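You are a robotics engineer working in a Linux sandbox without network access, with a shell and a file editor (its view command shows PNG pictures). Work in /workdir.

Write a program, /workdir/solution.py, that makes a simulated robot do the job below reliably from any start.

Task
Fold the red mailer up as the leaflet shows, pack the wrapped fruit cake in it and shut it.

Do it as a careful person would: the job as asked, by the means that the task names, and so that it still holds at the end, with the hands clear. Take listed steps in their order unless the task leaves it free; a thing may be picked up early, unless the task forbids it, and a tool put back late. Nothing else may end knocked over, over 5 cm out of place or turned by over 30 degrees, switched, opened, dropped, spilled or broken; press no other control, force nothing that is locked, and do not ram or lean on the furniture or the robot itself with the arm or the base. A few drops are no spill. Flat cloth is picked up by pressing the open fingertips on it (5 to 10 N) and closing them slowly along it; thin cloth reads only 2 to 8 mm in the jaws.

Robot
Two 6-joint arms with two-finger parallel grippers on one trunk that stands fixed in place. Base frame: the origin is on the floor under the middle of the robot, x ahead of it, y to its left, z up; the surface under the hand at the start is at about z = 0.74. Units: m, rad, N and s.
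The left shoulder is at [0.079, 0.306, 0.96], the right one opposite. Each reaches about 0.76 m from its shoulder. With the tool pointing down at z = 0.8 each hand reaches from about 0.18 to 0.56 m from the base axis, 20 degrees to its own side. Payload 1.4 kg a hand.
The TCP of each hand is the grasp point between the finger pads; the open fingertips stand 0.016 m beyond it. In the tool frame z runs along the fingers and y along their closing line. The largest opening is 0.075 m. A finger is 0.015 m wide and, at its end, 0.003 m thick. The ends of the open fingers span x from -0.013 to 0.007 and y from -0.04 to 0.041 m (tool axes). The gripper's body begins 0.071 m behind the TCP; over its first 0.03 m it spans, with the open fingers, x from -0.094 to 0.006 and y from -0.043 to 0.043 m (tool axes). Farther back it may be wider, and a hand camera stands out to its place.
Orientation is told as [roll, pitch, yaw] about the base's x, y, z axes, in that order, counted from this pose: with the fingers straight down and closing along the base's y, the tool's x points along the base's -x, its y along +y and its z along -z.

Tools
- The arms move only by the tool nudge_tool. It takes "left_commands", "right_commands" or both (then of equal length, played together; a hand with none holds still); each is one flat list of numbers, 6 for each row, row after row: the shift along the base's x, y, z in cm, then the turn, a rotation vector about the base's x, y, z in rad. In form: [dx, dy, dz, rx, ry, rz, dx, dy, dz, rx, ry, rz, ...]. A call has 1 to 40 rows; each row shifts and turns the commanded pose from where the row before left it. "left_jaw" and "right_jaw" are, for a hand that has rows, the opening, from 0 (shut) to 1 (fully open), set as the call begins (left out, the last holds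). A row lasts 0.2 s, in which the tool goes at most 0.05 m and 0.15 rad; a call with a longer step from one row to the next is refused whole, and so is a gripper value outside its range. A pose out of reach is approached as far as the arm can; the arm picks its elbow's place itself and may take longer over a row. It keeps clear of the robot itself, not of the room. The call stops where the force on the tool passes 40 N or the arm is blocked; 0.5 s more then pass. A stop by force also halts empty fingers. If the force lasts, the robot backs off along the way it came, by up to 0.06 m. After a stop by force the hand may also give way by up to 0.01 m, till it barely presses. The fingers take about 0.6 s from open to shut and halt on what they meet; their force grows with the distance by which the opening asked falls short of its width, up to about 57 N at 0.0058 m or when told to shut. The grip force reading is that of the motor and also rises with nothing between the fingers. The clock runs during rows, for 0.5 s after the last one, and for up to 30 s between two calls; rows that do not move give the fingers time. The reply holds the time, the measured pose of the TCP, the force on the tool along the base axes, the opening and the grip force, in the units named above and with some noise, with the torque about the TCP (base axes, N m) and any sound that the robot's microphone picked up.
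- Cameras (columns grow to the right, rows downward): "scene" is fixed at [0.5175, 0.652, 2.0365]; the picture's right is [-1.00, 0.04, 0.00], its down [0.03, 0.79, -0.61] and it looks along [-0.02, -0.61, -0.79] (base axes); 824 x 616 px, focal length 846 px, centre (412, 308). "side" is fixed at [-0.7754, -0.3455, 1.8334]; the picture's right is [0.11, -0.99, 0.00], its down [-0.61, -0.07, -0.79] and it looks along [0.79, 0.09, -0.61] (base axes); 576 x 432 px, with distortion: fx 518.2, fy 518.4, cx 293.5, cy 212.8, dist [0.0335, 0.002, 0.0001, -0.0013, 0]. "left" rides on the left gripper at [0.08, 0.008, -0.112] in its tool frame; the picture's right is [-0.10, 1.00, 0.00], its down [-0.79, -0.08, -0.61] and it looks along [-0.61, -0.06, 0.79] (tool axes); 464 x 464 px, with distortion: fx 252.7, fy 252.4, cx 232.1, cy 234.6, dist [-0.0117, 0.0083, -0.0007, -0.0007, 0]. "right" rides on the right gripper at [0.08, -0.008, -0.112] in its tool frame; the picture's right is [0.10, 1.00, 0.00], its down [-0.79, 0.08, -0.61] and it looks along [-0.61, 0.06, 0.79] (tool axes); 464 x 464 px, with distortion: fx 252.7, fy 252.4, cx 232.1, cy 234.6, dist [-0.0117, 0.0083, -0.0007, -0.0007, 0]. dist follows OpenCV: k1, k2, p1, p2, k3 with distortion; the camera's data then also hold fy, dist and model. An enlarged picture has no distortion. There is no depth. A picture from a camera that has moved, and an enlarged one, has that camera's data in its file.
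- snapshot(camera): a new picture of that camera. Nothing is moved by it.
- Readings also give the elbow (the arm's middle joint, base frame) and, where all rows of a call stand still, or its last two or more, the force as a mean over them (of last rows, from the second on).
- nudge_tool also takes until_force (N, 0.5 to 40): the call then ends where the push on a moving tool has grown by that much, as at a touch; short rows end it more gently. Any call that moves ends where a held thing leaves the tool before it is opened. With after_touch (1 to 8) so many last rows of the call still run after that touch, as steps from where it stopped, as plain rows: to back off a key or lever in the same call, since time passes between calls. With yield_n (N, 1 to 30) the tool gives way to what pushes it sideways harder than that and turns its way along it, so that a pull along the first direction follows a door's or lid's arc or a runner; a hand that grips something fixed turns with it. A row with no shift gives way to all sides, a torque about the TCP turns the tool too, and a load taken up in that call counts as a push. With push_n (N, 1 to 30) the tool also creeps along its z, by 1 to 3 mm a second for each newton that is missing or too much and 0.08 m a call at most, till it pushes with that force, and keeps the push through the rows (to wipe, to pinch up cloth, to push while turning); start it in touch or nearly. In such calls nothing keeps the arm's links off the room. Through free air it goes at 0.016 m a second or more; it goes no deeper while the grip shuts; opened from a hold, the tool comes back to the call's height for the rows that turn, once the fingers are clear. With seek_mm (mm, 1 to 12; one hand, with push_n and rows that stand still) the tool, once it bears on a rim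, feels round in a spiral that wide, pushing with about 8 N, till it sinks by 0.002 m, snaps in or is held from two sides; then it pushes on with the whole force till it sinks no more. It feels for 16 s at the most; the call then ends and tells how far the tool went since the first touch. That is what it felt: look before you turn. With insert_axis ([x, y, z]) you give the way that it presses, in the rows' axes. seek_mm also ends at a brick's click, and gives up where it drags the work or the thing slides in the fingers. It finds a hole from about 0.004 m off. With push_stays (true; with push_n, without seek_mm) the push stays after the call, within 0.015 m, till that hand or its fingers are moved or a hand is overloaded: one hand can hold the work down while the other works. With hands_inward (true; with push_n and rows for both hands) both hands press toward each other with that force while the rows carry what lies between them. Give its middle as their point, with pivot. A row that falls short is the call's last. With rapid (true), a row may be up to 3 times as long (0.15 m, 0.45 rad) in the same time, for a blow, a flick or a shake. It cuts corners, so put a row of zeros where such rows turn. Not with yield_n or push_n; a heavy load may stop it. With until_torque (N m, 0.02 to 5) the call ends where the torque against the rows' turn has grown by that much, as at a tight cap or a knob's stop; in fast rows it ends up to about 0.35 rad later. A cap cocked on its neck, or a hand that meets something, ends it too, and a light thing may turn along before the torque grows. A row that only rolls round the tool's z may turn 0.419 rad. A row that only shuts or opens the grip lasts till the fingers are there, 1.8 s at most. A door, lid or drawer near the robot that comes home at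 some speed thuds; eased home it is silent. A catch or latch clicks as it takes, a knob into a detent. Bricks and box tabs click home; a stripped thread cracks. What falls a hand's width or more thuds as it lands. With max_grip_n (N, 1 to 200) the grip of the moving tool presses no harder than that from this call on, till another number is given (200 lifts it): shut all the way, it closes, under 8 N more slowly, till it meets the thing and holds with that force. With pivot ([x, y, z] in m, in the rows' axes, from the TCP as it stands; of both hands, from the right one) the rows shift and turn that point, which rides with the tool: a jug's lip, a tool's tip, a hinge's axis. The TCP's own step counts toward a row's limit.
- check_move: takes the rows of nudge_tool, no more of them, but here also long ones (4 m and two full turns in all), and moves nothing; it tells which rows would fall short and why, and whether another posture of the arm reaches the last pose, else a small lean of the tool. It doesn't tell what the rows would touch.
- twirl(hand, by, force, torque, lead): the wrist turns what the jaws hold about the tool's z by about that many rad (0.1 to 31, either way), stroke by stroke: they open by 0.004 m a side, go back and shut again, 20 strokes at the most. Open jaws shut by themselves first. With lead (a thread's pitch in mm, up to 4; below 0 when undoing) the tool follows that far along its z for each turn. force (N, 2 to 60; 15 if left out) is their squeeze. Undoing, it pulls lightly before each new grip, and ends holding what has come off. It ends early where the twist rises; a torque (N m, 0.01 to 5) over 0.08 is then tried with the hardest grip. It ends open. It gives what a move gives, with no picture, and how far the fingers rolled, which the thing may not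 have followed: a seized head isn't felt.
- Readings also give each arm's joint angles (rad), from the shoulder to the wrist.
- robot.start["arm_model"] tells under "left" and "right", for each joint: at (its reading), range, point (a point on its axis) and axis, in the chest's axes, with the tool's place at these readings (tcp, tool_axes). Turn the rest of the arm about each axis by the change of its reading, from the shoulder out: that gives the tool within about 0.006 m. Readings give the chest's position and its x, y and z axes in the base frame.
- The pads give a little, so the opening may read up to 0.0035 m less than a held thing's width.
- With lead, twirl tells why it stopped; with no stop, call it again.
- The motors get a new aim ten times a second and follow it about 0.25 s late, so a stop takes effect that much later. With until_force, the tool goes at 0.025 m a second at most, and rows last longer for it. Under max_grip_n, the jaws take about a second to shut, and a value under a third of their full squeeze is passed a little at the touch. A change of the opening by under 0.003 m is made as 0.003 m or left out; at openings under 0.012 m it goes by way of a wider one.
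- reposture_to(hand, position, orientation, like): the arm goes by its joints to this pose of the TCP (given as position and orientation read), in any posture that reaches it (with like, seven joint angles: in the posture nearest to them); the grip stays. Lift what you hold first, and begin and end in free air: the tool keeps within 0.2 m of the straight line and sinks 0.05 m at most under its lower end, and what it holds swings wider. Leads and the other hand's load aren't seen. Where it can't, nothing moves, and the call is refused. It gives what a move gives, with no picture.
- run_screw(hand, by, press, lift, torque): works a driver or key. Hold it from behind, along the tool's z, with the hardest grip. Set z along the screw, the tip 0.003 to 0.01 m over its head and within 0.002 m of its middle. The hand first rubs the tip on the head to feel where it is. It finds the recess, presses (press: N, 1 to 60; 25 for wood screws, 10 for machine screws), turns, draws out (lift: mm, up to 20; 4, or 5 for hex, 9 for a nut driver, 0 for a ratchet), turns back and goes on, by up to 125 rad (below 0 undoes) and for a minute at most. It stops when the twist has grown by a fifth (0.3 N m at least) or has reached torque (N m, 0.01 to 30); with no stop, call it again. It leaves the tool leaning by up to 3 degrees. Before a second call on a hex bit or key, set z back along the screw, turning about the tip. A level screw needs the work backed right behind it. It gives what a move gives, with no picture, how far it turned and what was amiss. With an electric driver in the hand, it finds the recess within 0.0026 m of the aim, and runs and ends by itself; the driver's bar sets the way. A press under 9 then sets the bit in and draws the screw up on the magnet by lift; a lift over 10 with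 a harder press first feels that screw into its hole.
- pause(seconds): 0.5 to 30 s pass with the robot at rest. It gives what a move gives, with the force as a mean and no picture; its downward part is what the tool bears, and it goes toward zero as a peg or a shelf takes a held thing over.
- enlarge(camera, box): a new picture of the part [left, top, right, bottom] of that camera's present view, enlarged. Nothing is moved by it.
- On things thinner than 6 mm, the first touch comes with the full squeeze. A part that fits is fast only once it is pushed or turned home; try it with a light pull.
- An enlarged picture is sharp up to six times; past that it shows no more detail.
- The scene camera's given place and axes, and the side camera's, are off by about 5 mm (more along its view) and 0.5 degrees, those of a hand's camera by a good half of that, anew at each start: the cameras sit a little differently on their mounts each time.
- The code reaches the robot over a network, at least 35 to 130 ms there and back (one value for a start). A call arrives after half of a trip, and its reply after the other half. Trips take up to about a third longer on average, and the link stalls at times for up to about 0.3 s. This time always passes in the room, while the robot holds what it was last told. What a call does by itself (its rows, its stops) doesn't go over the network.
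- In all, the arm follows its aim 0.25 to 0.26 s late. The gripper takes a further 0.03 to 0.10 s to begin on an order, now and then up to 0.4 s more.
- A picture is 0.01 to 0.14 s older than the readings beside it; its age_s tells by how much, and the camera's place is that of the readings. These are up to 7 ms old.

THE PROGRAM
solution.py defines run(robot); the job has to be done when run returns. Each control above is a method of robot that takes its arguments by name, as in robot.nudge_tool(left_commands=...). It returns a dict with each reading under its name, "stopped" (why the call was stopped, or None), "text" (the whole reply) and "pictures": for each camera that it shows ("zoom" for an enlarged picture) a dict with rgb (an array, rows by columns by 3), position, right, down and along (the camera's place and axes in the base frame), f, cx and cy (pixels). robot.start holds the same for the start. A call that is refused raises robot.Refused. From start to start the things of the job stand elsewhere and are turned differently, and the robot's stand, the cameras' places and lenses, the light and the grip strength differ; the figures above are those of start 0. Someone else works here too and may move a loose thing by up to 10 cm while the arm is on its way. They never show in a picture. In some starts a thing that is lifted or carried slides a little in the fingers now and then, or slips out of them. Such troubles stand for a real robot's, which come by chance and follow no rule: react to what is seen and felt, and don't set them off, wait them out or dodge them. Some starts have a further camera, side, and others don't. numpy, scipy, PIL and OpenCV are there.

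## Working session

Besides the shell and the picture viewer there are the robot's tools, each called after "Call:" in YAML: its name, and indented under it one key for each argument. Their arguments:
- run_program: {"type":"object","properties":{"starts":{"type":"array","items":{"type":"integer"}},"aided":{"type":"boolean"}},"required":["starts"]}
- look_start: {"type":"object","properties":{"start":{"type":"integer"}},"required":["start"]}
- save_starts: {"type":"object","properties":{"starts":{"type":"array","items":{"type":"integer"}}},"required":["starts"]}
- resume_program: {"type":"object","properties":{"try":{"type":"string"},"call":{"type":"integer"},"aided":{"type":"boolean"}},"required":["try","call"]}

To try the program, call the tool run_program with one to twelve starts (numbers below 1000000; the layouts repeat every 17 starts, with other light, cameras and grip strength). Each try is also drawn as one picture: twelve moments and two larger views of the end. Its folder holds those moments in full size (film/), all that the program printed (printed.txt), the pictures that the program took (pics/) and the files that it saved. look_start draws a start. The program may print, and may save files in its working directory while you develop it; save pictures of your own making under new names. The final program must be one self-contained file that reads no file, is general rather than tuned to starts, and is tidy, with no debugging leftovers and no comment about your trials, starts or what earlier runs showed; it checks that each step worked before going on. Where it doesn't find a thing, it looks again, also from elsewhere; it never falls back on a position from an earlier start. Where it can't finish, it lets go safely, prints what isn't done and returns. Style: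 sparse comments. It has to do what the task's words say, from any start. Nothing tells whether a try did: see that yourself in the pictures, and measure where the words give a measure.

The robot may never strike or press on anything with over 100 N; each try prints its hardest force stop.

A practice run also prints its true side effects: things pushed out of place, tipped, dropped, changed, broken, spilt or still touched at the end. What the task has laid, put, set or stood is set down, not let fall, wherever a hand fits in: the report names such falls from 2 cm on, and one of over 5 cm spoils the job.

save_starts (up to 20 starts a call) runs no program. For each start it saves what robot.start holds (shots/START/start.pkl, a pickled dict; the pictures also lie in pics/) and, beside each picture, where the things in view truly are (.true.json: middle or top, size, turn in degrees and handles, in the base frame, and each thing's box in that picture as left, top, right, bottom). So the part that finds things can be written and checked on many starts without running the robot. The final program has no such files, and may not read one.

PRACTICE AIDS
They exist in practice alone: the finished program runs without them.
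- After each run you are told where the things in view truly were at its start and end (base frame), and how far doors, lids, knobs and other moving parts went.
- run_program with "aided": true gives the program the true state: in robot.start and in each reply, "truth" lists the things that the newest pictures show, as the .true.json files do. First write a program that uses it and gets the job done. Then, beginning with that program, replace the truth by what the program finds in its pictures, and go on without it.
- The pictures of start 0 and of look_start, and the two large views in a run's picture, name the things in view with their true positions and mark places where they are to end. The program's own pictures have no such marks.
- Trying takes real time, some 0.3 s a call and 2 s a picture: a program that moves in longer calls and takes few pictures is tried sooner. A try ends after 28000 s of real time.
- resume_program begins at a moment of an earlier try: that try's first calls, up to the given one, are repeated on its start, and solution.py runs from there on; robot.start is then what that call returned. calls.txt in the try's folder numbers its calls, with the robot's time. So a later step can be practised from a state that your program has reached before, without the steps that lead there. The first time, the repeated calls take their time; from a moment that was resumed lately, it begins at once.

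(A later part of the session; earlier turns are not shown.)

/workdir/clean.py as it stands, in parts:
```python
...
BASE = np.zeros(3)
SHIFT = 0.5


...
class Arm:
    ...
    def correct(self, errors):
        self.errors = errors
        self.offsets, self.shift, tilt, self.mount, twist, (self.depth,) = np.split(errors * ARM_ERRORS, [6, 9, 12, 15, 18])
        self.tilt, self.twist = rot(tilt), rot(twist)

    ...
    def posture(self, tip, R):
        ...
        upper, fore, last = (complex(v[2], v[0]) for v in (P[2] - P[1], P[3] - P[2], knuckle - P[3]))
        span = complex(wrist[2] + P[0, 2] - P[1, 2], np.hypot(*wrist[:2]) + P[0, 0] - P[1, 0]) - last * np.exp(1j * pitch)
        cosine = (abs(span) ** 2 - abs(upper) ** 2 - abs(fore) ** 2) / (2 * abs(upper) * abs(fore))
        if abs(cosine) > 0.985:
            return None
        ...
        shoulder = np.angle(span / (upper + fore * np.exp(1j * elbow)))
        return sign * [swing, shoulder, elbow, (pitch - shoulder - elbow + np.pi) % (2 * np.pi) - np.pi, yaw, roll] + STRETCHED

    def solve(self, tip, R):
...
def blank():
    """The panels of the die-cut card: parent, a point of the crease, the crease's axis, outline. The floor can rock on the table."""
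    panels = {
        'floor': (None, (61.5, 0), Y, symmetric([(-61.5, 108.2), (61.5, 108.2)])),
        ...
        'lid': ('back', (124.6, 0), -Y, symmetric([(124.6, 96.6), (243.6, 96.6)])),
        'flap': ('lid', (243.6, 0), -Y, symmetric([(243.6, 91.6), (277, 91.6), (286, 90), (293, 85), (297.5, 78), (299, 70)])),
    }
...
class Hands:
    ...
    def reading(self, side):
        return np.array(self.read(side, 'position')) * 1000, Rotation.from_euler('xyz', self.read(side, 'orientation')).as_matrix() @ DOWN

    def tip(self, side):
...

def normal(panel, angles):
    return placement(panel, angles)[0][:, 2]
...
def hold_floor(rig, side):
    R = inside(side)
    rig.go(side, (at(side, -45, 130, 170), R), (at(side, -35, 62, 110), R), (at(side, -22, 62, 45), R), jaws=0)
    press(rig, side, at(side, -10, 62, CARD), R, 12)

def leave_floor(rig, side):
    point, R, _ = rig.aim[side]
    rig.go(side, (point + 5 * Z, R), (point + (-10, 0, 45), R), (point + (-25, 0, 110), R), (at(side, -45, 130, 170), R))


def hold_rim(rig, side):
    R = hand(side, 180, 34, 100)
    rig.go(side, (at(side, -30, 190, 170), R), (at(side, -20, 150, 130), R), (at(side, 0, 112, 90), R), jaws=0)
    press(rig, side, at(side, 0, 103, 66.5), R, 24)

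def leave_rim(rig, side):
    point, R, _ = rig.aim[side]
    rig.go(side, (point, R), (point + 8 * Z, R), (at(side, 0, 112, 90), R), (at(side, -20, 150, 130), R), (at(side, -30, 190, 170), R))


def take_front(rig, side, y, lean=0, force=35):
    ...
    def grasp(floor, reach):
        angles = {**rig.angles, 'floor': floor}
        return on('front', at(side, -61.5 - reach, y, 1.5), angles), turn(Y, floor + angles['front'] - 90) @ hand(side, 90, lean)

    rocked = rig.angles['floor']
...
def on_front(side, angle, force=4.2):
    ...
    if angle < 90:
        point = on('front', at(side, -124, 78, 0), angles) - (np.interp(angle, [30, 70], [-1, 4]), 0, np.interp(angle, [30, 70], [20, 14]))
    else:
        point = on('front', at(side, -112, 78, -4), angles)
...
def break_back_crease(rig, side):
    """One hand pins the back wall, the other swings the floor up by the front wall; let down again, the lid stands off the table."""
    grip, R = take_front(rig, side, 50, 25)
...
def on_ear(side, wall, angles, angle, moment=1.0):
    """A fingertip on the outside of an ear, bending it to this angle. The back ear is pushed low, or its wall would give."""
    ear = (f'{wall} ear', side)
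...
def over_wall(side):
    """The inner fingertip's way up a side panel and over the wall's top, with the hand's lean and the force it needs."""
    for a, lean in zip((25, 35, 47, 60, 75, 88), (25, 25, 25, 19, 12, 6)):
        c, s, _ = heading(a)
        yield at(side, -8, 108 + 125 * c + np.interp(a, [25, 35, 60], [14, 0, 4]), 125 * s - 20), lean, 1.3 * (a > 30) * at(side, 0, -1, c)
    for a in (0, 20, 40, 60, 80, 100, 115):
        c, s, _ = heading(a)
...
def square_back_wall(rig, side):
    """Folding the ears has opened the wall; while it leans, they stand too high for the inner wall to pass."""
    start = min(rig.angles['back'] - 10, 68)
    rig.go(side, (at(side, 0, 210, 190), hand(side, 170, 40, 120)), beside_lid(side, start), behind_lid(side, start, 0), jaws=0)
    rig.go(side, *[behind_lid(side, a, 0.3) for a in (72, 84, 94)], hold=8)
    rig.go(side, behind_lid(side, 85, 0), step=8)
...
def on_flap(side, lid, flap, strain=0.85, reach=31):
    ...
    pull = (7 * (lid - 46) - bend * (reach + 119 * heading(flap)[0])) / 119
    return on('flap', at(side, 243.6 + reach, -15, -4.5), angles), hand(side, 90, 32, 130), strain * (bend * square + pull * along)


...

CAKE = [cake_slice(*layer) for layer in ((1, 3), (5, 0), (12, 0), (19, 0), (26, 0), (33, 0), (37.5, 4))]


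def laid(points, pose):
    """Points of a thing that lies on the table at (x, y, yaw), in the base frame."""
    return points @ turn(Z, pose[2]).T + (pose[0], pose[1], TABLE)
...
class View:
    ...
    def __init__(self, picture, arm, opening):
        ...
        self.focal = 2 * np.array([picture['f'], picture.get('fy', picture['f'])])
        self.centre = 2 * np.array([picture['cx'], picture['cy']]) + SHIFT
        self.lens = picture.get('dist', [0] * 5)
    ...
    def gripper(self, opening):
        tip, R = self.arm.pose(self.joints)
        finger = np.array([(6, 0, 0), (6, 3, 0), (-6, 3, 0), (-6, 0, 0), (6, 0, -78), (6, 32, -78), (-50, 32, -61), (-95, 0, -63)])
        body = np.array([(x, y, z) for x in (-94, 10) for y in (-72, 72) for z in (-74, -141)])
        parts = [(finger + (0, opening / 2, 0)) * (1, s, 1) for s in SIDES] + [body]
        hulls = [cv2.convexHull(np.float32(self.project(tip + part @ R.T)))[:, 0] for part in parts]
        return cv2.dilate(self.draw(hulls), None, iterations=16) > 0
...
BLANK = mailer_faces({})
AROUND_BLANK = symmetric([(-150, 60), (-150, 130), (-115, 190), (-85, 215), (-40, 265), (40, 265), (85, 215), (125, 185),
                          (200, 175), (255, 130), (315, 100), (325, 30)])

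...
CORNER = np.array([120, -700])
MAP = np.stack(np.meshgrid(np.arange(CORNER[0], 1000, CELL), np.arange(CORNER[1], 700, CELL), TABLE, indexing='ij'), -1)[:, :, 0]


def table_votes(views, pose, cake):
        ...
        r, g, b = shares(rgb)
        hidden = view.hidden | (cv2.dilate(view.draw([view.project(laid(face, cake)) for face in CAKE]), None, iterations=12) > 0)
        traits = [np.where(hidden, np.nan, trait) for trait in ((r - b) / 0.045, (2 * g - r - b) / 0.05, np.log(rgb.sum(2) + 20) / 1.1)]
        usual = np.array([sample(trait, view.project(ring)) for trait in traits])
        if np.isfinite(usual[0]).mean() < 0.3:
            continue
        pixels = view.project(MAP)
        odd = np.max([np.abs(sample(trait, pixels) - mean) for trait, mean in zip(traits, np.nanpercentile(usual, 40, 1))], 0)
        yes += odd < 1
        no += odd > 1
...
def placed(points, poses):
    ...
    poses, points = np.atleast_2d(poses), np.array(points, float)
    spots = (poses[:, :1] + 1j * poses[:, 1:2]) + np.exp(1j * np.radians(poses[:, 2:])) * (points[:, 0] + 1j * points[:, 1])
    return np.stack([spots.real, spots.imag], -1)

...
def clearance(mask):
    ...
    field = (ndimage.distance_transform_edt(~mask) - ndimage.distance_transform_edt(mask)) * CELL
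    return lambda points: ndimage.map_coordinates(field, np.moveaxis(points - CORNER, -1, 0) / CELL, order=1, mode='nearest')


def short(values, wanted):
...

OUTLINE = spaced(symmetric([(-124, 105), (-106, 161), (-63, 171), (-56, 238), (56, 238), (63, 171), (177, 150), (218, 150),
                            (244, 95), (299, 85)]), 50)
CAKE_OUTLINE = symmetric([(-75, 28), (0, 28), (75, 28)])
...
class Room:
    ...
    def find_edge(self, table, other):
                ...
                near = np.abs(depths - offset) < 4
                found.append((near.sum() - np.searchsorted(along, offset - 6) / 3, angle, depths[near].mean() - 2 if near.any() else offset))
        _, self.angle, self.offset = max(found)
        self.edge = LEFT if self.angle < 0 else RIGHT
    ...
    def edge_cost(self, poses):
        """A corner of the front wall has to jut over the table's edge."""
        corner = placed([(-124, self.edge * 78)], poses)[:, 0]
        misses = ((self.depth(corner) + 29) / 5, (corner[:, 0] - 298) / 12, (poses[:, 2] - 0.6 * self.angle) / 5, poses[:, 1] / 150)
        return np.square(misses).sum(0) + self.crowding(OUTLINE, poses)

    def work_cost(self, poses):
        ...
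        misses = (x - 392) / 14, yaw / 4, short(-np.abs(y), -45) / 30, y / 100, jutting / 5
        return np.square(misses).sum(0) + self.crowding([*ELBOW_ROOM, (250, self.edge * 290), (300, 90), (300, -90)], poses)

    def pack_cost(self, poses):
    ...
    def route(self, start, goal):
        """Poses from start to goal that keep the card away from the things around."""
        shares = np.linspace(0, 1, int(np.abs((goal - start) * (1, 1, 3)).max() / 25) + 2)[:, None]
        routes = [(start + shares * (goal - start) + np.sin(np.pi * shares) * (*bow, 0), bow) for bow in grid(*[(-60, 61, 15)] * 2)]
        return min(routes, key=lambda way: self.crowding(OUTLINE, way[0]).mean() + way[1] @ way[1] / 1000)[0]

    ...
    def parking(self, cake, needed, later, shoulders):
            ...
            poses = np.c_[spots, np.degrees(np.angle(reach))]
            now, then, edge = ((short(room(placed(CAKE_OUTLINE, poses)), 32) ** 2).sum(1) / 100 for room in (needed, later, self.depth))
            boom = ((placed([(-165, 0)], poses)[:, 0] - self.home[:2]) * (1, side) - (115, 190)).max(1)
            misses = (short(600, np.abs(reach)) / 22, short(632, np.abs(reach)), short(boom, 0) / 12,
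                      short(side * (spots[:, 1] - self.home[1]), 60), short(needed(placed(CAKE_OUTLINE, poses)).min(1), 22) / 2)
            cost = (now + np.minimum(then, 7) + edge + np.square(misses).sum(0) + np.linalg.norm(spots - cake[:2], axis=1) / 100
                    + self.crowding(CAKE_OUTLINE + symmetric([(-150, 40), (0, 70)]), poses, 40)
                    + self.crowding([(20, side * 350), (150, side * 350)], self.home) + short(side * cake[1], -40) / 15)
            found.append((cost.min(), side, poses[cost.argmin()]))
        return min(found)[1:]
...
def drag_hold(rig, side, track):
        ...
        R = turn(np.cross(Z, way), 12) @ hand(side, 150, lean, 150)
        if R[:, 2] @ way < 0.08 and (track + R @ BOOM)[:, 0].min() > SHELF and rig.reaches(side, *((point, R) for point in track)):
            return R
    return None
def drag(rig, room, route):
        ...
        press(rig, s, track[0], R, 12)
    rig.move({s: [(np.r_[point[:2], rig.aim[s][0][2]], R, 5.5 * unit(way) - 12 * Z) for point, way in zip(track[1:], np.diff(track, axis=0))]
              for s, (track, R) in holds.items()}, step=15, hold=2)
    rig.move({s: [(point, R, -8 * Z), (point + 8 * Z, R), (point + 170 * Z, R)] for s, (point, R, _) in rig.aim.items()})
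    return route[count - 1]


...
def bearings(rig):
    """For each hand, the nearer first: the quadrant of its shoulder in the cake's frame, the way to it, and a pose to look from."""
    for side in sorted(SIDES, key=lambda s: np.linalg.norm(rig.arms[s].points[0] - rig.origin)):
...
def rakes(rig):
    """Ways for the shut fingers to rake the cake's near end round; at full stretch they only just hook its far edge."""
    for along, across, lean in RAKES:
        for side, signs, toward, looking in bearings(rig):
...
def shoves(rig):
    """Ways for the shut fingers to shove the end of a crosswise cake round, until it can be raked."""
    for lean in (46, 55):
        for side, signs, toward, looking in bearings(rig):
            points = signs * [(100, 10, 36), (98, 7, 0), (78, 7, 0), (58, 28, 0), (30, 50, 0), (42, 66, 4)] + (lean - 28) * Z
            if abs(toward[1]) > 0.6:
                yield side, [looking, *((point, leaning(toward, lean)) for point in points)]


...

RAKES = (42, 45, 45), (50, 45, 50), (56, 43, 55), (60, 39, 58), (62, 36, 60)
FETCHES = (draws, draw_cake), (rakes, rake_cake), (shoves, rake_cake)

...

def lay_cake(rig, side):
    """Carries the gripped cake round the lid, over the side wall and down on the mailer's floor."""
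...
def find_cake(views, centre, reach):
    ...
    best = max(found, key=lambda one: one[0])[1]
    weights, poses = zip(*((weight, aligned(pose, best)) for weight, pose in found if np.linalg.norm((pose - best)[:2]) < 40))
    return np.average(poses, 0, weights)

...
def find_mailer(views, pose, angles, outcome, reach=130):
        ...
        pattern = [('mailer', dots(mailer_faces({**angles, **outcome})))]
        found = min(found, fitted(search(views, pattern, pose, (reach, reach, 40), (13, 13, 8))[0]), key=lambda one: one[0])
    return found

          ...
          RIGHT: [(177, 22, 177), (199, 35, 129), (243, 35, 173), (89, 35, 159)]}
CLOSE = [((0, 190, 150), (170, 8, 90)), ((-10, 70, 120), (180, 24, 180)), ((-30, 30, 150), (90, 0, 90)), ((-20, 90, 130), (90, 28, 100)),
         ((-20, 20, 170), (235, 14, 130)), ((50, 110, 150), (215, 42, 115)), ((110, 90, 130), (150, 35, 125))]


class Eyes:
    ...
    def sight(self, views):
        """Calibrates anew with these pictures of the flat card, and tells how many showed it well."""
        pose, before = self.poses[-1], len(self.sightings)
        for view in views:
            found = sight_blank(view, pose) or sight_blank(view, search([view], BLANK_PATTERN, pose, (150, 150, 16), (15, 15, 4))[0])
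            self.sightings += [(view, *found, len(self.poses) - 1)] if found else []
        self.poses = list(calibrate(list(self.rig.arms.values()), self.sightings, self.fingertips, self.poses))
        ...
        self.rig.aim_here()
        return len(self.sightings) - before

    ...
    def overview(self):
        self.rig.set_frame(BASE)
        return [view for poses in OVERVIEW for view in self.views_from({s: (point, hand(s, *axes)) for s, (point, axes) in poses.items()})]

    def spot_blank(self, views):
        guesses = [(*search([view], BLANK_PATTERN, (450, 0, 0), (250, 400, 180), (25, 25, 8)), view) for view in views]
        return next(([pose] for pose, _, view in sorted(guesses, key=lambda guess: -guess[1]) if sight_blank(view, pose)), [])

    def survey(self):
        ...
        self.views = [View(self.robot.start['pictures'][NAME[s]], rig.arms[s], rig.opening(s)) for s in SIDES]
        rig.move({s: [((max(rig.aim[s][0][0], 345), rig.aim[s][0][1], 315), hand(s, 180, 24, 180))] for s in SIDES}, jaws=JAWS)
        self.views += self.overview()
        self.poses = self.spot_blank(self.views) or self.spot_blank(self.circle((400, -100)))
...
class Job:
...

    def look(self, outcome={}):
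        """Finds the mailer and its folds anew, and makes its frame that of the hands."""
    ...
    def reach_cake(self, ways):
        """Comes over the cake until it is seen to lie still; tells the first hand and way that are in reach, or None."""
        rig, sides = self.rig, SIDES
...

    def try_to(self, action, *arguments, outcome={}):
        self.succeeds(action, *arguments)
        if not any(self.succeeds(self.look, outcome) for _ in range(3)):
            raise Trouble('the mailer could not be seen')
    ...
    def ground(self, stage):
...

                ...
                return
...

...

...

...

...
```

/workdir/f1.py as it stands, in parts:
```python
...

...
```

```bash
cd /workdir && cat > tidy1.py <<'E'
from ed import *
# k1
sub('k1.py',"""        self.offsets, self.shift, tilt, self.mount, twist, (self.depth,) = np.split(errors * ARM_ERRORS, [6, 9, 12, 15, 18])
""","""        parts = np.split(errors * ARM_ERRORS, [6, 9, 12, 15, 18])
        self.offsets, self.shift, tilt, self.mount, twist, (self.depth,) = parts
""")
sub('k1.py',"""        span = complex(wrist[2] + P[0, 2] - P[1, 2], np.hypot(*wrist[:2]) + P[0, 0] - P[1, 0]) - last * np.exp(1j * pitch)
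""","""        span = complex(wrist[2] + P[0, 2] - P[1, 2], np.hypot(*wrist[:2]) + P[0, 0] - P[1, 0])
        span -= last * np.exp(1j * pitch)
""")
sub('k1.py',"""        return sign * [swing, shoulder, elbow, (pitch - shoulder - elbow + np.pi) % (2 * np.pi) - np.pi, yaw, roll] + STRETCHED
""","""        bend = (pitch - shoulder - elbow + np.pi) % (2 * np.pi) - np.pi
        return sign * [swing, shoulder, elbow, bend, yaw, roll] + STRETCHED
""")
sub('k1.py',"""    \"\"\"The panels of the die-cut card: parent, a point of the crease, the crease's axis, outline. The floor can rock on the table.\"\"\"
""","""    \"\"\"The panels of the die-cut card: parent, a point of the crease, the crease's axis, outline.\"\"\"
    flap = [(243.6, 91.6), (277, 91.6), (286, 90), (293, 85), (297.5, 78), (299, 70)]
""")
sub('k1.py',"symmetric([(243.6, 91.6), (277, 91.6), (286, 90), (293, 85), (297.5, 78), (299, 70)])),","symmetric(flap)),")
sub('k1.py',"""        return np.array(self.read(side, 'position')) * 1000, Rotation.from_euler('xyz', self.read(side, 'orientation')).as_matrix() @ DOWN
""","""        R = Rotation.from_euler('xyz', self.read(side, 'orientation')).as_matrix()
        return np.array(self.read(side, 'position')) * 1000, R @ DOWN
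""")
sub('k1.py',"SHIFT = 0.5\n","")
sub('p1.py',"picture['cy']]) + SHIFT","picture['cy']]) + 0.5")
# f1
sub('f1.py',"""    rig.go(side, (point + 5 * Z, R), (point + (-10, 0, 45), R), (point + (-25, 0, 110), R), (at(side, -45, 130, 170), R))
""","""    rig.go(side, *through(R, point + 5 * Z, point + (-10, 0, 45), point + (-25, 0, 110), at(side, -45, 130, 170)))
""")
sub('f1.py',"""def normal(panel""","""def through(R, *points):
    return [(point, R) for point in points]


def normal(panel""")
sub('f1.py',"""    rig.go(side, (at(side, -45, 130, 170), R), (at(side, -35, 62, 110), R), (at(side, -22, 62, 45), R), jaws=0)
""","""    rig.go(side, *through(R, at(side, -45, 130, 170), at(side, -35, 62, 110), at(side, -22, 62, 45)), jaws=0)
""")
sub('f1.py',"""def hold_rim(rig, side):
    R = hand(side, 180, 34, 100)
    rig.go(side, (at(side, -30, 190, 170), R), (at(side, -20, 150, 130), R), (at(side, 0, 112, 90), R), jaws=0)
""","""def to_rim(side):
    return [at(side, -30, 190, 170), at(side, -20, 150, 130), at(side, 0, 112, 90)]


def hold_rim(rig, side):
    R = hand(side, 180, 34, 100)
    rig.go(side, *through(R, *to_rim(side)), jaws=0)
""")
sub('f1.py',"""    rig.go(side, (point, R), (point + 8 * Z, R), (at(side, 0, 112, 90), R), (at(side, -20, 150, 130), R), (at(side, -30, 190, 170), R))
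""","""    rig.go(side, *through(R, point, point + 8 * Z, *to_rim(side)[::-1]))
""")
sub('f1.py',"""        angles = {**rig.angles, 'floor': floor}
        return on('front', at(side, -61.5 - reach, y, 1.5), angles), turn(Y, floor + angles['front'] - 90) @ hand(side, 90, lean)
""","""        point = on('front', at(side, -61.5 - reach, y, 1.5), {**rig.angles, 'floor': floor})
        return point, turn(Y, floor + rig.angles['front'] - 90) @ hand(side, 90, lean)
""")
sub('f1.py',"""        point = on('front', at(side, -124, 78, 0), angles) - (np.interp(angle, [30, 70], [-1, 4]), 0, np.interp(angle, [30, 70], [20, 14]))
""","""        overlap = np.interp(angle, [30, 70], [-1, 4]), 0, np.interp(angle, [30, 70], [20, 14])
        point = on('front', at(side, -124, 78, 0), angles) - overlap
""")
sub('f1.py','''"""One hand pins the back wall, the other swings the floor up by the front wall; let down again, the lid stands off the table."""''',
 '''"""Pins the back wall and swings the floor up against it; let down again, the lid stands off the table."""''')
sub('f1.py','''"""A fingertip on the outside of an ear, bending it to this angle. The back ear is pushed low, or its wall would give."""''',
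 '''"""A fingertip on the outside of an ear. The back ear is pushed low, or its wall would give."""''')
sub('f1.py',"""    rig.go(side, *[(point, R) for point in way], jaws=0, tag='at ear')
    rig.go(side, *[on_ear(side, wall, rig.angles, a, np.interp(a, [-10, 10], [0, 1])) for a in np.linspace(-10, top, 14)], tag='ear')
""","""    rig.go(side, *through(R, *way), jaws=0, tag='at ear')
    path = [on_ear(side, wall, rig.angles, a, np.interp(a, [-10, 10], [0, 1])) for a in np.linspace(-10, top, 14)]
    rig.go(side, *path, tag='ear')
""")
sub('f1.py','''"""The inner fingertip's way up a side panel and over the wall's top, with the hand's lean and the force it needs."""''',
 '''"""The inner fingertip's way up a side panel and over the wall's top: point, lean and force."""''')
sub('f1.py',"""        yield at(side, -8, 108 + 125 * c + np.interp(a, [25, 35, 60], [14, 0, 4]), 125 * s - 20), lean, 1.3 * (a > 30) * at(side, 0, -1, c)
""","""        tip = at(side, -8, 108 + 125 * c + np.interp(a, [25, 35, 60], [14, 0, 4]), 125 * s - 20)
        yield tip, lean, 1.3 * (a > 30) * at(side, 0, -1, c)
""")
sub('f1.py',"""    start = min(rig.angles['back'] - 10, 68)
    rig.go(side, (at(side, 0, 210, 190), hand(side, 170, 40, 120)), beside_lid(side, start), behind_lid(side, start, 0), jaws=0, tag='behind')
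""","""    start, R = min(rig.angles['back'] - 10, 68), hand(side, 170, 40, 120)
    rig.go(side, (at(side, 0, 210, 190), R), beside_lid(side, start), behind_lid(side, start, 0), jaws=0, tag='behind')
""")
sub('f1.py',"(at(side, 0, 230, 190), hand(side, 170, 40, 120)), tag='off')","(at(side, 0, 230, 190), R), tag='off')")
sub('f1.py',"""    rig.go(side, *[on_flap_edge(side, *way) for way in ((-5, 50, 0.6), (-12, 75, 1), (-24, 95, 1), (-36, top, 1))], hold=2, tag='creased')
""","""    forth = ((-5, 50, 0.6), (-12, 75, 1), (-24, 95, 1), (-36, top, 1))
    rig.go(side, *[on_flap_edge(side, *way) for way in forth], hold=2, tag='creased')
""")
sub('f1.py',"""    return on('flap', at(side, 243.6 + reach, -15, -4.5), angles), hand(side, 90, 32, 130), strain * (bend * square + pull * along)
""","""    point = on('flap', at(side, 243.6 + reach, -15, -4.5), angles)
    return point, hand(side, 90, 32, 130), strain * (bend * square + pull * along)
""")
# p1
sub('p1.py',"""        finger = np.array([(6, 0, 0), (6, 3, 0), (-6, 3, 0), (-6, 0, 0), (6, 0, -78), (6, 32, -78), (-50, 32, -61), (-95, 0, -63)])
        body = np.array([(x, y, z) for x in (-94, 10) for y in (-72, 72) for z in (-74, -141)])
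        parts = [(finger + (0, opening / 2, 0)) * (1, s, 1) for s in SIDES] + [body]
""","""        parts = [(FINGER + (0, opening / 2, 0)) * (1, s, 1) for s in SIDES] + [PALM]
""")
sub('p1.py',"""(37.5, 4))]
""","""(37.5, 4))]
FINGER = np.array([(6, 0, 0), (6, 3, 0), (-6, 3, 0), (-6, 0, 0),
                   (6, 0, -78), (6, 32, -78), (-50, 32, -61), (-95, 0, -63)])
PALM = np.array([(x, y, z) for x in (-94, 10) for y in (-72, 72) for z in (-74, -141)])
""")
# p2
sub('p2.py',"""(40, 265), (85, 215), (125, 185),
                          (200, 175),""","""(40, 265), (85, 215),
                          (125, 185), (200, 175),""")
# p3
sub('p3.py',"""MAP = np.stack(np.meshgrid(np.arange(CORNER[0], 1000, CELL), np.arange(CORNER[1], 700, CELL), TABLE, indexing='ij'), -1)[:, :, 0]
""","""MAP = np.moveaxis(np.mgrid[CORNER[0]:1000:CELL, CORNER[1]:700:CELL, TABLE:TABLE + 1], 0, -1)[:, :, 0]
""")
sub('p3.py',"""        hidden = view.hidden | (cv2.dilate(view.draw([view.project(laid(face, cake)) for face in CAKE]), None, iterations=12) > 0)
        traits = [np.where(hidden, np.nan, trait) for trait in ((r - b) / 0.045, (2 * g - r - b) / 0.05, np.log(rgb.sum(2) + 20) / 1.1)]
""","""        covered = cv2.dilate(view.draw([view.project(laid(face, cake)) for face in CAKE]), None, iterations=12) > 0
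        traits = (r - b) / 0.045, (2 * g - r - b) / 0.05, np.log(rgb.sum(2) + 20) / 1.1
        traits = [np.where(view.hidden | covered, np.nan, trait) for trait in traits]
""")
sub('p3.py',"""        pixels = view.project(MAP)
        odd = np.max([np.abs(sample(trait, pixels) - mean) for trait, mean in zip(traits, np.nanpercentile(usual, 40, 1))], 0)
""","""        pixels, means = view.project(MAP), np.nanpercentile(usual, 40, 1)
        odd = np.max([np.abs(sample(trait, pixels) - mean) for trait, mean in zip(traits, means)], 0)
""")
sub('p3.py',"""    spots = (poses[:, :1] + 1j * poses[:, 1:2]) + np.exp(1j * np.radians(poses[:, 2:])) * (points[:, 0] + 1j * points[:, 1])
""","""    spots = poses[:, :2] @ [[1], [1j]] + np.exp(1j * np.radians(poses[:, 2:])) * (points @ (1, 1j))
""")
sub('p3.py',"""    return lambda points: ndimage.map_coordinates(field, np.moveaxis(points - CORNER, -1, 0) / CELL, order=1, mode='nearest')
""","""    return lambda points: ndimage.map_coordinates(field, np.moveaxis(points - CORNER, -1, 0) / CELL,
                                                  order=1, mode='nearest')
""")
sub('p3.py',"""(63, 171), (177, 150), (218, 150),
                            (244, 95),""","""(63, 171), (177, 150),
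                            (218, 150), (244, 95),""")
sub('p3.py',"""                found.append((near.sum() - np.searchsorted(along, offset - 6) / 3, angle, depths[near].mean() - 2 if near.any() else offset))
""","""                score = near.sum() - np.searchsorted(along, offset - 6) / 3
                found.append((score, angle, depths[near].mean() - 2 if near.any() else offset))
""")
sub('p3.py',"""        corner = placed([(-124, self.edge * 78)], poses)[:, 0]
        misses = ((self.depth(corner) + 29) / 5, (corner[:, 0] - 298) / 12, (poses[:, 2] - 0.6 * self.angle) / 5, poses[:, 1] / 150)
""","""        _, y, yaw = poses.T
        corner = placed([(-124, self.edge * 78)], poses)[:, 0]
        misses = (self.depth(corner) + 29) / 5, (corner[:, 0] - 298) / 12, (yaw - 0.6 * self.angle) / 5, y / 150
""")
sub('p3.py',"""        return np.square(misses).sum(0) + self.crowding([*ELBOW_ROOM, (250, self.edge * 290), (300, 90), (300, -90)], poses)
""","""        points = [*ELBOW_ROOM, (250, self.edge * 290), (300, 90), (300, -90)]
        return np.square(misses).sum(0) + self.crowding(points, poses)
""")
sub('p3.py',"""        shares = np.linspace(0, 1, int(np.abs((goal - start) * (1, 1, 3)).max() / 25) + 2)[:, None]
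        routes = [(start + shares * (goal - start) + np.sin(np.pi * shares) * (*bow, 0), bow) for bow in grid(*[(-60, 61, 15)] * 2)]
""","""        progress = np.linspace(0, 1, int(np.abs((goal - start) * (1, 1, 3)).max() / 25) + 2)[:, None]
        straight = start + progress * (goal - start)
        routes = [(straight + np.sin(np.pi * progress) * (*bow, 0), bow) for bow in grid(*[(-60, 61, 15)] * 2)]
""")
sub('p3.py',"""            now, then, edge = ((short(room(placed(CAKE_OUTLINE, poses)), 32) ** 2).sum(1) / 100 for room in (needed, later, self.depth))
""","""            outlines = placed(CAKE_OUTLINE, poses)
            now, then, edge = ((short(room(outlines), 32) ** 2).sum(1) / 100 for room in (needed, later, self.depth))
""")
sub('p3.py',"short(needed(placed(CAKE_OUTLINE, poses)).min(1), 22) / 2)","short(needed(outlines).min(1), 22) / 2)")
sub('p3.py',"""            cost = (now + np.minimum(then, 7) + edge + np.square(misses).sum(0) + np.linalg.norm(spots - cake[:2], axis=1) / 100
                    + self.crowding(CAKE_OUTLINE + symmetric([(-150, 40), (0, 70)]), poses, 40)
                    + self.crowding([(20, side * 350), (150, side * 350)], self.home) + short(side * cake[1], -40) / 15)
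""","""            travel = np.linalg.norm(spots - cake[:2], axis=1) / 100 + short(side * cake[1], -40) / 15
            crowding = (self.crowding(CAKE_OUTLINE + symmetric([(-150, 40), (0, 70)]), poses, 40)
                        + self.crowding([(20, side * 350), (150, side * 350)], self.home))
            cost = now + np.minimum(then, 7) + edge + np.square(misses).sum(0) + travel + crowding
""")
# f2
sub('f2.py',"""        if R[:, 2] @ way < 0.08 and (track + R @ BOOM)[:, 0].min() > SHELF and rig.reaches(side, *((point, R) for point in track)):
""","""        if R[:, 2] @ way < 0.08 and (track + R @ BOOM)[:, 0].min() > SHELF and rig.reaches(side, *through(R, *track)):
""")
sub('f2.py',"""    rig.move({s: [(np.r_[point[:2], rig.aim[s][0][2]], R, 5.5 * unit(way) - 12 * Z) for point, way in zip(track[1:], np.diff(track, axis=0))]
              for s, (track, R) in holds.items()}, step=15, hold=2, tag='dragged')
    rig.move({s: [(point, R, -8 * Z), (point + 8 * Z, R), (point + 170 * Z, R)] for s, (point, R, _) in rig.aim.items()})
""","""    rig.move({s: [(np.r_[point[:2], rig.aim[s][0][2]], R, 5.5 * unit(way) - 12 * Z)
                  for point, way in zip(track[1:], np.diff(track, axis=0))]
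              for s, (track, R) in holds.items()}, step=15, hold=2, tag='dragged')
    rig.move({s: [(p, R, -8 * Z), (p + 8 * Z, R), (p + 170 * Z, R)] for s, (p, R, _) in rig.aim.items()})
""")
sub('f2.py','''"""For each hand, the nearer first: the quadrant of its shoulder in the cake's frame, the way to it, and a pose to look from."""''',
 '''"""For each hand, the nearer first: its shoulder's quadrant and direction from the cake, and a pose to look from."""''')
sub('f2.py',"""    for lean in (46, 55):
        for side, signs, toward, looking in bearings(rig):
            points = signs * [(100, 10, 36), (98, 7, 0), (78, 7, 0), (58, 28, 0), (30, 50, 0), (42, 66, 4)] + (lean - 28) * Z
            if abs(toward[1]) > 0.6:
                yield side, [looking, *((point, leaning(toward, lean)) for point in points)]
""","""    points = [(100, 10, 36), (98, 7, 0), (78, 7, 0), (58, 28, 0), (30, 50, 0), (42, 66, 4)]
    for lean in (46, 55):
        for side, signs, toward, looking in bearings(rig):
            if abs(toward[1]) > 0.6:
                yield side, [looking, *through(leaning(toward, lean), *(signs * points + (lean - 28) * Z))]
""")
sub('f2.py',"    for along, across, lean in RAKES:","    for along, across, lean in ((42, 45, 45), (50, 45, 50), (56, 43, 55), (60, 39, 58), (62, 36, 60)):")
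sub('f2.py',"RAKES = (42, 45, 45), (50, 45, 50), (56, 43, 55), (60, 39, 58), (62, 36, 60)\n","")
# p4
sub('p4.py',"""    weights, poses = zip(*((weight, aligned(pose, best)) for weight, pose in found if np.linalg.norm((pose - best)[:2]) < 40))
""","""    agreeing = [(weight, aligned(pose, best)) for weight, pose in found if np.linalg.norm((pose - best)[:2]) < 40]
    weights, poses = zip(*agreeing)
""")
sub('p4.py',"""        found = min(found, fitted(search(views, pattern, pose, (reach, reach, 40), (13, 13, 8))[0]), key=lambda one: one[0])
""","""        elsewhere = search(views, pattern, pose, (reach, reach, 40), (13, 13, 8))[0]
        found = min(found, fitted(elsewhere), key=lambda one: one[0])
""")
sub('p4.py',"""((-30, 30, 150), (90, 0, 90)), ((-20, 90, 130), (90, 28, 100)),
         ((-20, 20, 170), (235, 14, 130)), ((50, 110, 150), (215, 42, 115)), ((110, 90, 130), (150, 35, 125))]""",
"""((-30, 30, 150), (90, 0, 90)),
         ((-20, 90, 130), (90, 28, 100)), ((-20, 20, 170), (235, 14, 130)), ((50, 110, 150), (215, 42, 115)),
         ((110, 90, 130), (150, 35, 125))]""")
sub('p4.py',"""        pose, before = self.poses[-1], len(self.sightings)
        for view in views:
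            found = sight_blank(view, pose) or sight_blank(view, search([view], BLANK_PATTERN, pose, (150, 150, 16), (15, 15, 4))[0])
""","""        pose, earlier = self.poses[-1], len(self.sightings)
        for view in views:
            found = (sight_blank(view, pose)
                     or sight_blank(view, search([view], BLANK_PATTERN, pose, (150, 150, 16), (15, 15, 4))[0]))
""")
sub('p4.py',"return len(self.sightings) - before","return len(self.sightings) - earlier")
sub('p4.py',"""        return [view for poses in OVERVIEW for view in self.views_from({s: (point, hand(s, *axes)) for s, (point, axes) in poses.items()})]
""","""        return [view for poses in OVERVIEW
                for view in self.views_from({s: (point, hand(s, *axes)) for s, (point, axes) in poses.items()})]
""")
sub('p4.py',"""        return next(([pose] for pose, _, view in sorted(guesses, key=lambda guess: -guess[1]) if sight_blank(view, pose)), [])
""","""        guesses.sort(key=lambda guess: -guess[1])
        return next(([pose] for pose, _, view in guesses if sight_blank(view, pose)), [])
""")
sub('p4.py',"""        rig.move({s: [((max(rig.aim[s][0][0], 345), rig.aim[s][0][1], 315), hand(s, 180, 24, 180))] for s in SIDES}, jaws=JAWS)
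""","""        rig.move({s: [((max(p[0], 345), p[1], 315), inside(s))] for s, (p, _, _) in rig.aim.items()}, jaws=JAWS)
""")
# j1
sub('j1.py','''"""Comes over the cake until it is seen to lie still; tells the first hand and way that are in reach, or None."""''',
 '''"""Comes over the cake until it is seen to lie still; tells the first hand and way in reach, or None."""''')
sub('j1.py',"""        return room.needed(self.pose, {name: room.goals[name] for name in stages}), room.needed(room.home, {'work': room.home})
""","""        goals = {name: room.goals[name] for name in stages}
        return room.needed(self.pose, goals), room.needed(room.home, {'work': room.home})
""")
sub('j1.py',"""            if room.suits(stage, self.pose, max(5, 2 * attempt - 3)) and not self.in_the_way(room.needed(self.pose, {stage: self.pose}), margin):
""","""            suits = room.suits(stage, self.pose, max(5, 2 * attempt - 3))
            if suits and not self.in_the_way(room.needed(self.pose, {stage: self.pose}), margin):
""")
between('j1.py',"    def raise_ends(self):","    def pack(self):","""    def raise_ends(self):
        edge, near = self.room.edge, self.room.near
        front = {'front': 84, ('front ear', LEFT): -5, ('front ear', RIGHT): -5}
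        back = {'back': 88, ('back ear', LEFT): -13, ('back ear', RIGHT): -13}
        self.fold('the front wall', 'edge', {'front': 72}, front, fold_front_wall, edge, 156)
        self.fold('the back wall', 'flat', {'back': 22}, {'back': 31, 'front': 78}, break_back_crease, near)
        self.fold('the back wall', None, {'back': 85}, back, crease_back_wall, edge, 150, spare=10)
        self.fold('the front wall', None, {'front': 62}, {'front': 84}, fold_front_wall, edge, 156)

    def turn_in_ears(self):
        for wall, top in (('back', 160), ('front', 155)):
            for side in SIDES:
                ear = f'{wall} ear', side
                self.fold('an ear', 'work', {ear: 60}, {ear: 87, wall: 72}, fold_ear, side, wall, self.room.edge, top)

    def lock_sides(self):
        sides = self.room.edge, -self.room.edge
        for side in sides:
            outer = 'outer', side
            self.fold('a side wall', 'work', {outer: 22}, {outer: 33, 'front': 83}, crease_side, side)
        for side in sides:
            locked = {('outer', side): 90, ('rim', side): 81, ('inner', side): 98,
                      ('front ear', side): 90, ('back ear', side): 90, 'front': 89, 'back': 89}
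            self.fold('a side wall', 'work', {('outer', side): 82}, locked, roll_side, side)

""")
E
python3 tidy1.py && python3 mk.py && awk 'length>120 {print NR": "$0}' clean.py
python3 - <<'E'
import numpy as np
A={};B={}
exec(open('old/ctx16/clean.py').read(),A); exec(open('clean.py').read(),B)
print(A['MAP'].shape,B['MAP'].shape,np.abs(A['MAP']-B['MAP']).max(),B['MAP'].dtype)
P=np.random.rand(5,3)*100
print(np.abs(A['placed'](A['OUTLINE'],P)-B['placed'](A['OUTLINE'],P)).max(), B['placed'](B['CAKE_OUTLINE'],P[0]).shape)
E
(python3 dry.py 0 1 2 3 4 5 6 7 8 > d1.txt) & (python3 dry.py 9 10 11 12 13 14 15 16 > d2.txt); wait; cat d1.txt d2.txt | diff - dry_before.txt && echo same
```

```text
1760 lines; longest 120
(220, 350, 3) (220, 350, 3) 0.0 float64
0.0 (1, 6, 2)
same
```

```bash
cd /workdir && cat > tidy2.py <<'E'
from ed import *
sub('j1.py',"def look(self, outcome={}):","def look(self, outcome):")
sub('j1.py',"        self.look()\n","        self.look({})\n")
sub('j1.py',"def try_to(self, action, *arguments, outcome={}):","def try_to(self, action, *arguments, outcome=None):")
sub('j1.py',"self.succeeds(self.look, outcome) for","self.succeeds(self.look, outcome or {}) for")
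sub('j1.py',"    except (Trouble, robot.Refused) as trouble:\n        job.back_off()\n        print(f'Stopped, as {trouble}. Not done:","    except Exception as trouble:\n        job.back_off()\n        print(f'Stopped: {trouble}. Not done:")
between('f2.py',"def lay_cake",None,'''def bring_back(rig, side, way):
    """Takes a cake that is still held aloft after a stop back to where it lay."""
    tip, points = rig.aim[side][0], np.array([point for point, _ in way])
    if tip[2] > 55 and 'left the tool' not in rig.reply['text']:
        away, legs = np.linalg.norm(points - tip, axis=1), np.linalg.norm(np.diff(points, axis=0), axis=1)
        passed = np.argmin(away[:-1] + away[1:] - legs)
        rig.go(side, *[(*pose, CAKE_WEIGHT) for pose in way[passed:0:-1]], way[0], step=15, hold=1, carrying=True, tag='brought back')


def lay_cake(rig, side):
    """Carries the gripped cake round the lid, over the side wall and down on the mailer's floor."""
    grip, R, _ = rig.aim[side]
    down = turn(Y, -15) @ hand(side, 90, np.degrees(np.arccos(-R[2, 2])))
    spot, out = np.array([0, 0, CARD + 27]), max(side * grip[1], 250)
    way = [*through(R, grip + 15 * Z, at(side, max(grip[0] - 60, 100), out, 35), at(side, 40, 245, 35)),
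           (at(side, -15, 205, 112), turn(Z, side * 12) @ down), (spot + (-14, 0, 84), down)]
    try:
        rig.go(side, *[(*pose, CAKE_WEIGHT) for pose in way], step=22, hold=1, carrying=True, tag='over')
        rig.go(side, (spot + (-3, 0, 20), down, CAKE_WEIGHT), step=15, carrying=True, tag='in')
    except Trouble:
        bring_back(rig, side, [(grip, R), *way, (spot, down)])
        raise
    rig.go(side, (spot, down), step=6, hold=1, carrying=True, tag='down')
    rig.grip(side, 64, hold=3)
    rig.go(side, (spot + (-16, 0, 110), down), tag='out')
''')
E
python3 tidy2.py && python3 mk.py && grep -n -B1 '"""' clean.py | grep -v '^--' | paste - - | sed 's/^[0-9]*-\s*def \([a-z_]*\)(.*\t[0-9]*:\s*/\1: /' | cut -c1-170; cat x6.py; cat b.sh; grep -n "pack_cake" runs/094*/log.txt
```

```text
1773 lines; longest 120
1:"""Folds the red mailer, packs the fruit cake and shuts the lid.	4-origin on the table under the middle of its floor, x toward the lid, y to the left.
5:"""	50-def hand(side, boom, lean=0.0, toward=90.0):
51:    """Tool axes with the camera boom at an azimuth and the hand leaning toward another; mirrored for RIGHT."""	63-def push(force, offset):
64:    """The wrench of a force that the hand exerts at an offset from its fingertips."""	72-class Arm:
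73:    """Kinematics in the base frame (mm), with the joint offsets that the calibration finds."""	107-    def pose(self, readings):
108:        """Where the fingertips truly are, and the tool's axes."""	116-    def give(self, q, wrench):
117:        """How far the soft joints yield while the fingertips exert a wrench."""	121-    def posture(self, tip, R):
122:        """Joint angles that put the fingertips there, or None."""	140-    def solve(self, tip, R):
141:        """The readings at which the fingertips are truly there, or None."""	161-def blank():
162:    """The panels of the die-cut card: parent, a point of the crease, the crease's axis, outline."""	190-def placement(panel, angles):
191:    """Rotation and shift that take a point of the flat card to where the folds have brought it."""	203-class Hands:
204:    """Moves both hands along paths given in the mailer's frame."""	234-    def trim(self, side):
235:        """At rest in free air the readings scatter round the commanded pose, which a stop leaves unknown."""	250-    def solve(self, side, point, R, slack=0):
251:        """Joint readings for a pose, or None; the hand may turn by the slack to get there."""	259-    def reaches(self, side, *path):
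260:        """Whether the arm gets to all these poses, and a little beyond."""	265-    def postures(self, side, start, goal, count):
266:        """Joint angles along a straight move, or along a move by the joints where that leaves the arm's reach."""	294-    def move(self, paths, step=40, hold=0, jaws
295:        """Runs a path of (point, axes[, wrench]) for one hand or both; None keeps the point or axes."""	323-def sole(R, opening=0.0):
324:    """How far the lowest corner of the fingertips lies below their middle."""	328-def blend(x, knots, axes):
329:    """Tool axes part way along a list of them."""	343-def press(rig, side, point, R, force):
344:    """Comes down on the card with shut fingers and keeps leaning on it."""	353-def bear_down(rig, side, force):
354:    """Presses deeper by what the reading lacks of a downward force."""	401-def take_front(rig, side, y, lean=0, force=35):
402:    """Grips the standing front wall by its faces; a mailer that has rocked onto its lid is set level."""	426-def on_front(side, angle, force=4.2):
427:    """A fingertip on the free edge of the front wall, later on its outside."""	439-def fold_front_wall(rig, side, top):
440:    """Lifts the wall by the corner that juts over the table's edge, and bends it far past upright."""	455-def behind_lid(side, angle, moment=1.0, x=None):
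456:    """A fingertip on the outside of the lid, bending the back wall to this angle."""	469-def break_back_crease(rig, side):
470:    """Pins the back wall and swings the floor up against it; let down again, the lid stands off the table."""	505-def on_ear(side, wall, angles, angle, moment=1.0):
506:    """A fingertip on the outside of an ear. The back ear is pushed low, or its wall would give."""	518-def fold_ear(rig, side, wall, edge, top):
519:    """A side panel that may jut over the table's edge is never pressed."""	538-def hold_upright(rig, side, y, lean, force):
539:    """Grips the front wall, sets it upright and presses the mailer down by it."""	547-def crease_side(rig, side, top=64):
548:    """Rolls the mailer over the foot of a side wall, so that the table bends that wall up."""	563-def over_wall(side):
564:    """The inner fingertip's way up a side panel and over the wall's top: point, lean and force."""	574-def over_sprung_wall(side, outer):
575:    """The same for a wall that has been rolled and has sprung back: the outer finger holds it up."""	582-def square_back_wall(rig, side):
583:    """Folding the ears has opened the wall; while it leans, they stand too high for the inner wall to pass."""	591-def seat_tabs(rig, side):
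592:    """Squeezes the double wall, then strokes it downward with a light grip until the tabs click into their slots."""	604-def roll_side(rig, side):
605:    """Raises a side wall, rolls its inner wall over the ears and presses the tabs home."""	626-def on_wing(side, angles, angle, moment=1.0):
627:    """A fingertip on the outside of a lid wing, bending it to this angle."""	646-def on_flap_edge(side, lid, flap, strain=0.0):
647:    """The tuck flap's free edge between the fingers."""	673-def on_lid(side, angle, moment=1.0):
674:    """A fingertip on the outside of the lid."""	692-def on_flap(side, lid, flap, strain=0.85, reach=31):
693:    """A fingertip on the outside of the tuck flap, with the force that holds flap and lid at these angles."""	702-def tuck_flap(rig, side):
703:    """Bends the flap in behind the front wall, then presses the lid down."""	736-def both_faces(outline):
737:    """Each face runs clockwise as seen from outside. The card's cut edges are left out: they are not red."""	764-def laid(points, pose):
765:    """Points of a thing that lies on the table at (x, y, yaw), in the base frame."""	769-def sample(image, pixels):
770:    """Bilinear lookup; NaN outside the picture."""	778-def cast(rgb):
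779:    """The tint that camera and light give to the grey table."""	787-class View:
788:    """A hand camera's picture, sorted by colour at twice its size."""	823-    def vote(self, colour, points):
824:        """1 for points that fall on a colour, -1 beside it, 0 out of sight."""	841-    def distance(self, thing):
842:        """Signed distance to the thing's edge in the picture, NaN where a gripper hides it."""	852-    def contour(self, faces):
853:        """Which points lie on the common silhouette of the faces that are turned to the camera."""	859-    def mismatch(self, thing, faces):
860:        """Pixels where the picture and the faces clearly disagree, and pixels where both show the thing."""	867-def fit(views, thing, shape, guess, spread, scales=(2
868:    """Moves a shape's parameters until its silhouettes lie on the thing's edges; also tells how many points do."""	893-def dots(faces):
894:    """Some points well inside the faces."""	901-def search(views, pattern, centre, reach, steps):
902:    """The pose around a centre at which the points of a pattern best fall on their colours, and its score."""	914-def sight_blank(view, pose):
915:    """Where the camera truly stands in the frame of the flat card, or None."""	931-def fingertip_pixels(view):
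932:    """Where the ends of the open fingers should show."""	937-def find_fingertips(views, half=44):
938:    """Where they do show: the topmost points that stay dark in all pictures."""	950-def calibrate(arms, sightings, fingertips, poses):
951:    """Fits the arms' errors and the card's poses to the sightings and to the fingertips' pixels."""	981-def table_votes(views, pose, cake):
982:    """For each cell of MAP, how many pictures show the table there and how many show something else."""	1001-def placed(points, poses):
1002:    """Points (x, y) of a thing at many poses at once."""	1019-def clearance(mask):
1020:    """A function that tells how far points lie outside the masked cells."""	1039-class Room:
1040:    """The table's near edge, the things that stand about, and the best places to work between them."""	1053-    def find_edge(self, table, other):
1054:        """The line with most of the table's border on it and no table before it."""	1066-    def depth(self, points):
1067:        """How far points lie inside the table's edge."""	1073-    def edge_cost(self, poses):
1074:        """A corner of the front wall has to jut over the table's edge."""	1080-    def work_cost(self, poses):
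1081:        """The arms need room and an easy reach, and the table has to bear the floor."""	1088-    def pack_cost(self, poses):
1089:        """The cake's way round the lid has to stay over the table, since it may slip."""	1099-    def route(self, start, goal):
1100:        """Poses from start to goal that keep the card away from the things around."""	1106-    def needed(self, pose, stages):
1107:        """Clearance from the ground that card and hands sweep on their way through these stages."""	1114-    def parking(self, cake, needed, later, shoulders):
1115:        """The hand that is to pack the cake, and a pose for it out of the way that points at its shoulder."""	1133-def ready(side, wide=False):
1134:    """A pose clear of the mailer at every stage, from which the camera sees it."""	1140-def before(side):
1141:    """A pose from which the camera sees the mailer from the robot's side."""	1145-def behind(side):
1146:    """A pose from which the camera sees the front ears against the table."""	1159-def drag_hold(rig, side, track):
1160:    """Tool axes with which a fingertip can follow a track, or None. It trails, since tip first it would dig in."""	1169-def drag(rig, room, route):
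1170:    """Slides the flat card along as much of a route as two fingertips far apart can follow."""	1192-def moved(point, R, pose, start):
1193:    """A hand's pose in the frame of a thing at its start, once it has gone with the thing to another pose."""	1198-def carry(rig, route):
1199:    """Slides the mailer along a route by its standing front wall."""	1220-def grasps(sides, poses):
1221:    """Ways to the cake, in its frame: a hand, and a path that begins where the camera has a last look."""	1225-def bearings(rig):
1226:    """For each hand, the nearer first: its shoulder's quadrant and direction from the cake, and a pose to look from."""	1239-def draws(rig):
1240:    """Ways to grip a far cake by its near end and to draw it nearer."""	1255-def rakes(rig):
1256:    """Ways for the shut fingers to rake the cake's near end round; at full stretch they only just hook its far edge."""	1264-def shoves(rig):
1265:    """Ways for the shut fingers to shove the end of a crosswise cake round, until it can be raked."""	1294-def shift_cake(rig, side, grasp, cake, goal):
1295:    """Carries the gripped cake just over the table toward a goal, or as near to it as the arm can."""	1313-def bring_back(rig, side, way):
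1314:    """Takes a cake that is still held aloft after a stop back to where it lay."""	1322-def lay_cake(rig, side):
1323:    """Carries the gripped cake round the lid, over the side wall and down on the mailer's floor."""	1348-def aligned(pose, other):
1349:    """The cake's pose with its ends named as in another."""	1353-def find_cake(views, centre, reach):
1354:    """The pose of the cake on the table within reach of a centre, or None; near views count most."""	1374-def fit_mailer(views, pose, angles, loose):
1375:    """The mailer's pose and folds nearest to a guess, after the share of its pixels that they do not explain."""	1386-def find_mailer(views, pose, angles, outcome, 
1387:    """Fits the folds that a step should have left, unless others fit clearly better; searches if none do."""	1420-class Eyes:
1421:    """Takes the hand cameras' pictures, and calibrates the arms on the flat card."""	1437-    def sight(self, views):
1438:        """Calibrates anew with these pictures of the flat card, and tells how many showed it well."""	1450-    def facing(self, side, target, R, height=295):
1451:        """A pose over the free middle of the table from which the camera has the target in its open field."""	1456-    def circle(self, target):
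1457:        """Pictures of a spot on the table from all around."""	1477-    def survey(self):
1478:        """Looks over the table and finds the flat card."""	1493-    def study(self, pose, home):
1494:        """Calibrates on the flat card in the postures that the work will need."""	1511-class Job:
1512:    """Takes the leaflet's steps in their order, and looks after each whether it worked."""	1520-    def withdraw(self):
1521:        """Brings the hands to their ready poses, first the one that is farther over."""	1528-    def back_off(self):
1529:        """Frees both hands after a mishap."""	1544-    def look(self, outcome):
1545:        """Finds the mailer and its folds anew, and makes its frame that of the hands."""	1570-    def holds_cake(self):
1571:        """Whether the last look showed the cake lying along the mailer's floor."""	1581-    def reach_cake(self, ways):
1582:        """Comes over the cake until it is seen to lie still; tells the first hand and way in reach, or None."""	1658-    def ground(self, stage):
1659:        """Clearance from the ground that is needed for a stage, and from that needed later on."""	1664-    def arrange(self, stage):
1665:        """Gets the cake out of the way and the mailer to where the stage needs it."""	1679-    def fetch_cake(self):
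1680:        """Brings a far cake within reach while no lid stands before it."""	1687-    def fold(self, what, stage, least, outcome, action, *arguments, spare=0):
1688:        """Repeats an action until its folds are seen to stand; after the last try they may lack the spare degrees."""	


VERBOSE=True
def run(robot):
    t=robot.start['t']
    if abs(t-881)<8:
        job = resumed(robot,'090_start99',459)
        play(robot, job, job.pack, job.shut)
    elif abs(t-450)<8:
        job = resumed(robot,'090_start58',266)
        play(robot, job, job.raise_ends)
    else:
        job = resumed(robot,'090_start53',377)
        global seat_tabs
        real=seat_tabs
        def fake(rig,side):
            global seat_tabs
            seat_tabs=real
            rig.go(side, (at(side, -8, 104, 19), inside(side)), jaws=22, hold=4, tag='no squeeze')
        seat_tabs=fake
        play(robot, job, job.lock_sides)
cat k1.py f1.py p1.py p2.py p3.py f2.py p4.py j1.py dev.py "$@" > solution.py
runs/094_start100/log.txt:218:> pack_cake #541 t976
runs/094_start101/log.txt:178:> pack_cake #485 t899
runs/094_start104/log.txt:179:> pack_cake #485 t917
runs/094_start105/log.txt:180:> pack_cake #509 t924
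runs/094_start106/log.txt:196:> pack_cake #558 t1042
runs/094_start107/log.txt:183:> pack_cake #497 t957
```

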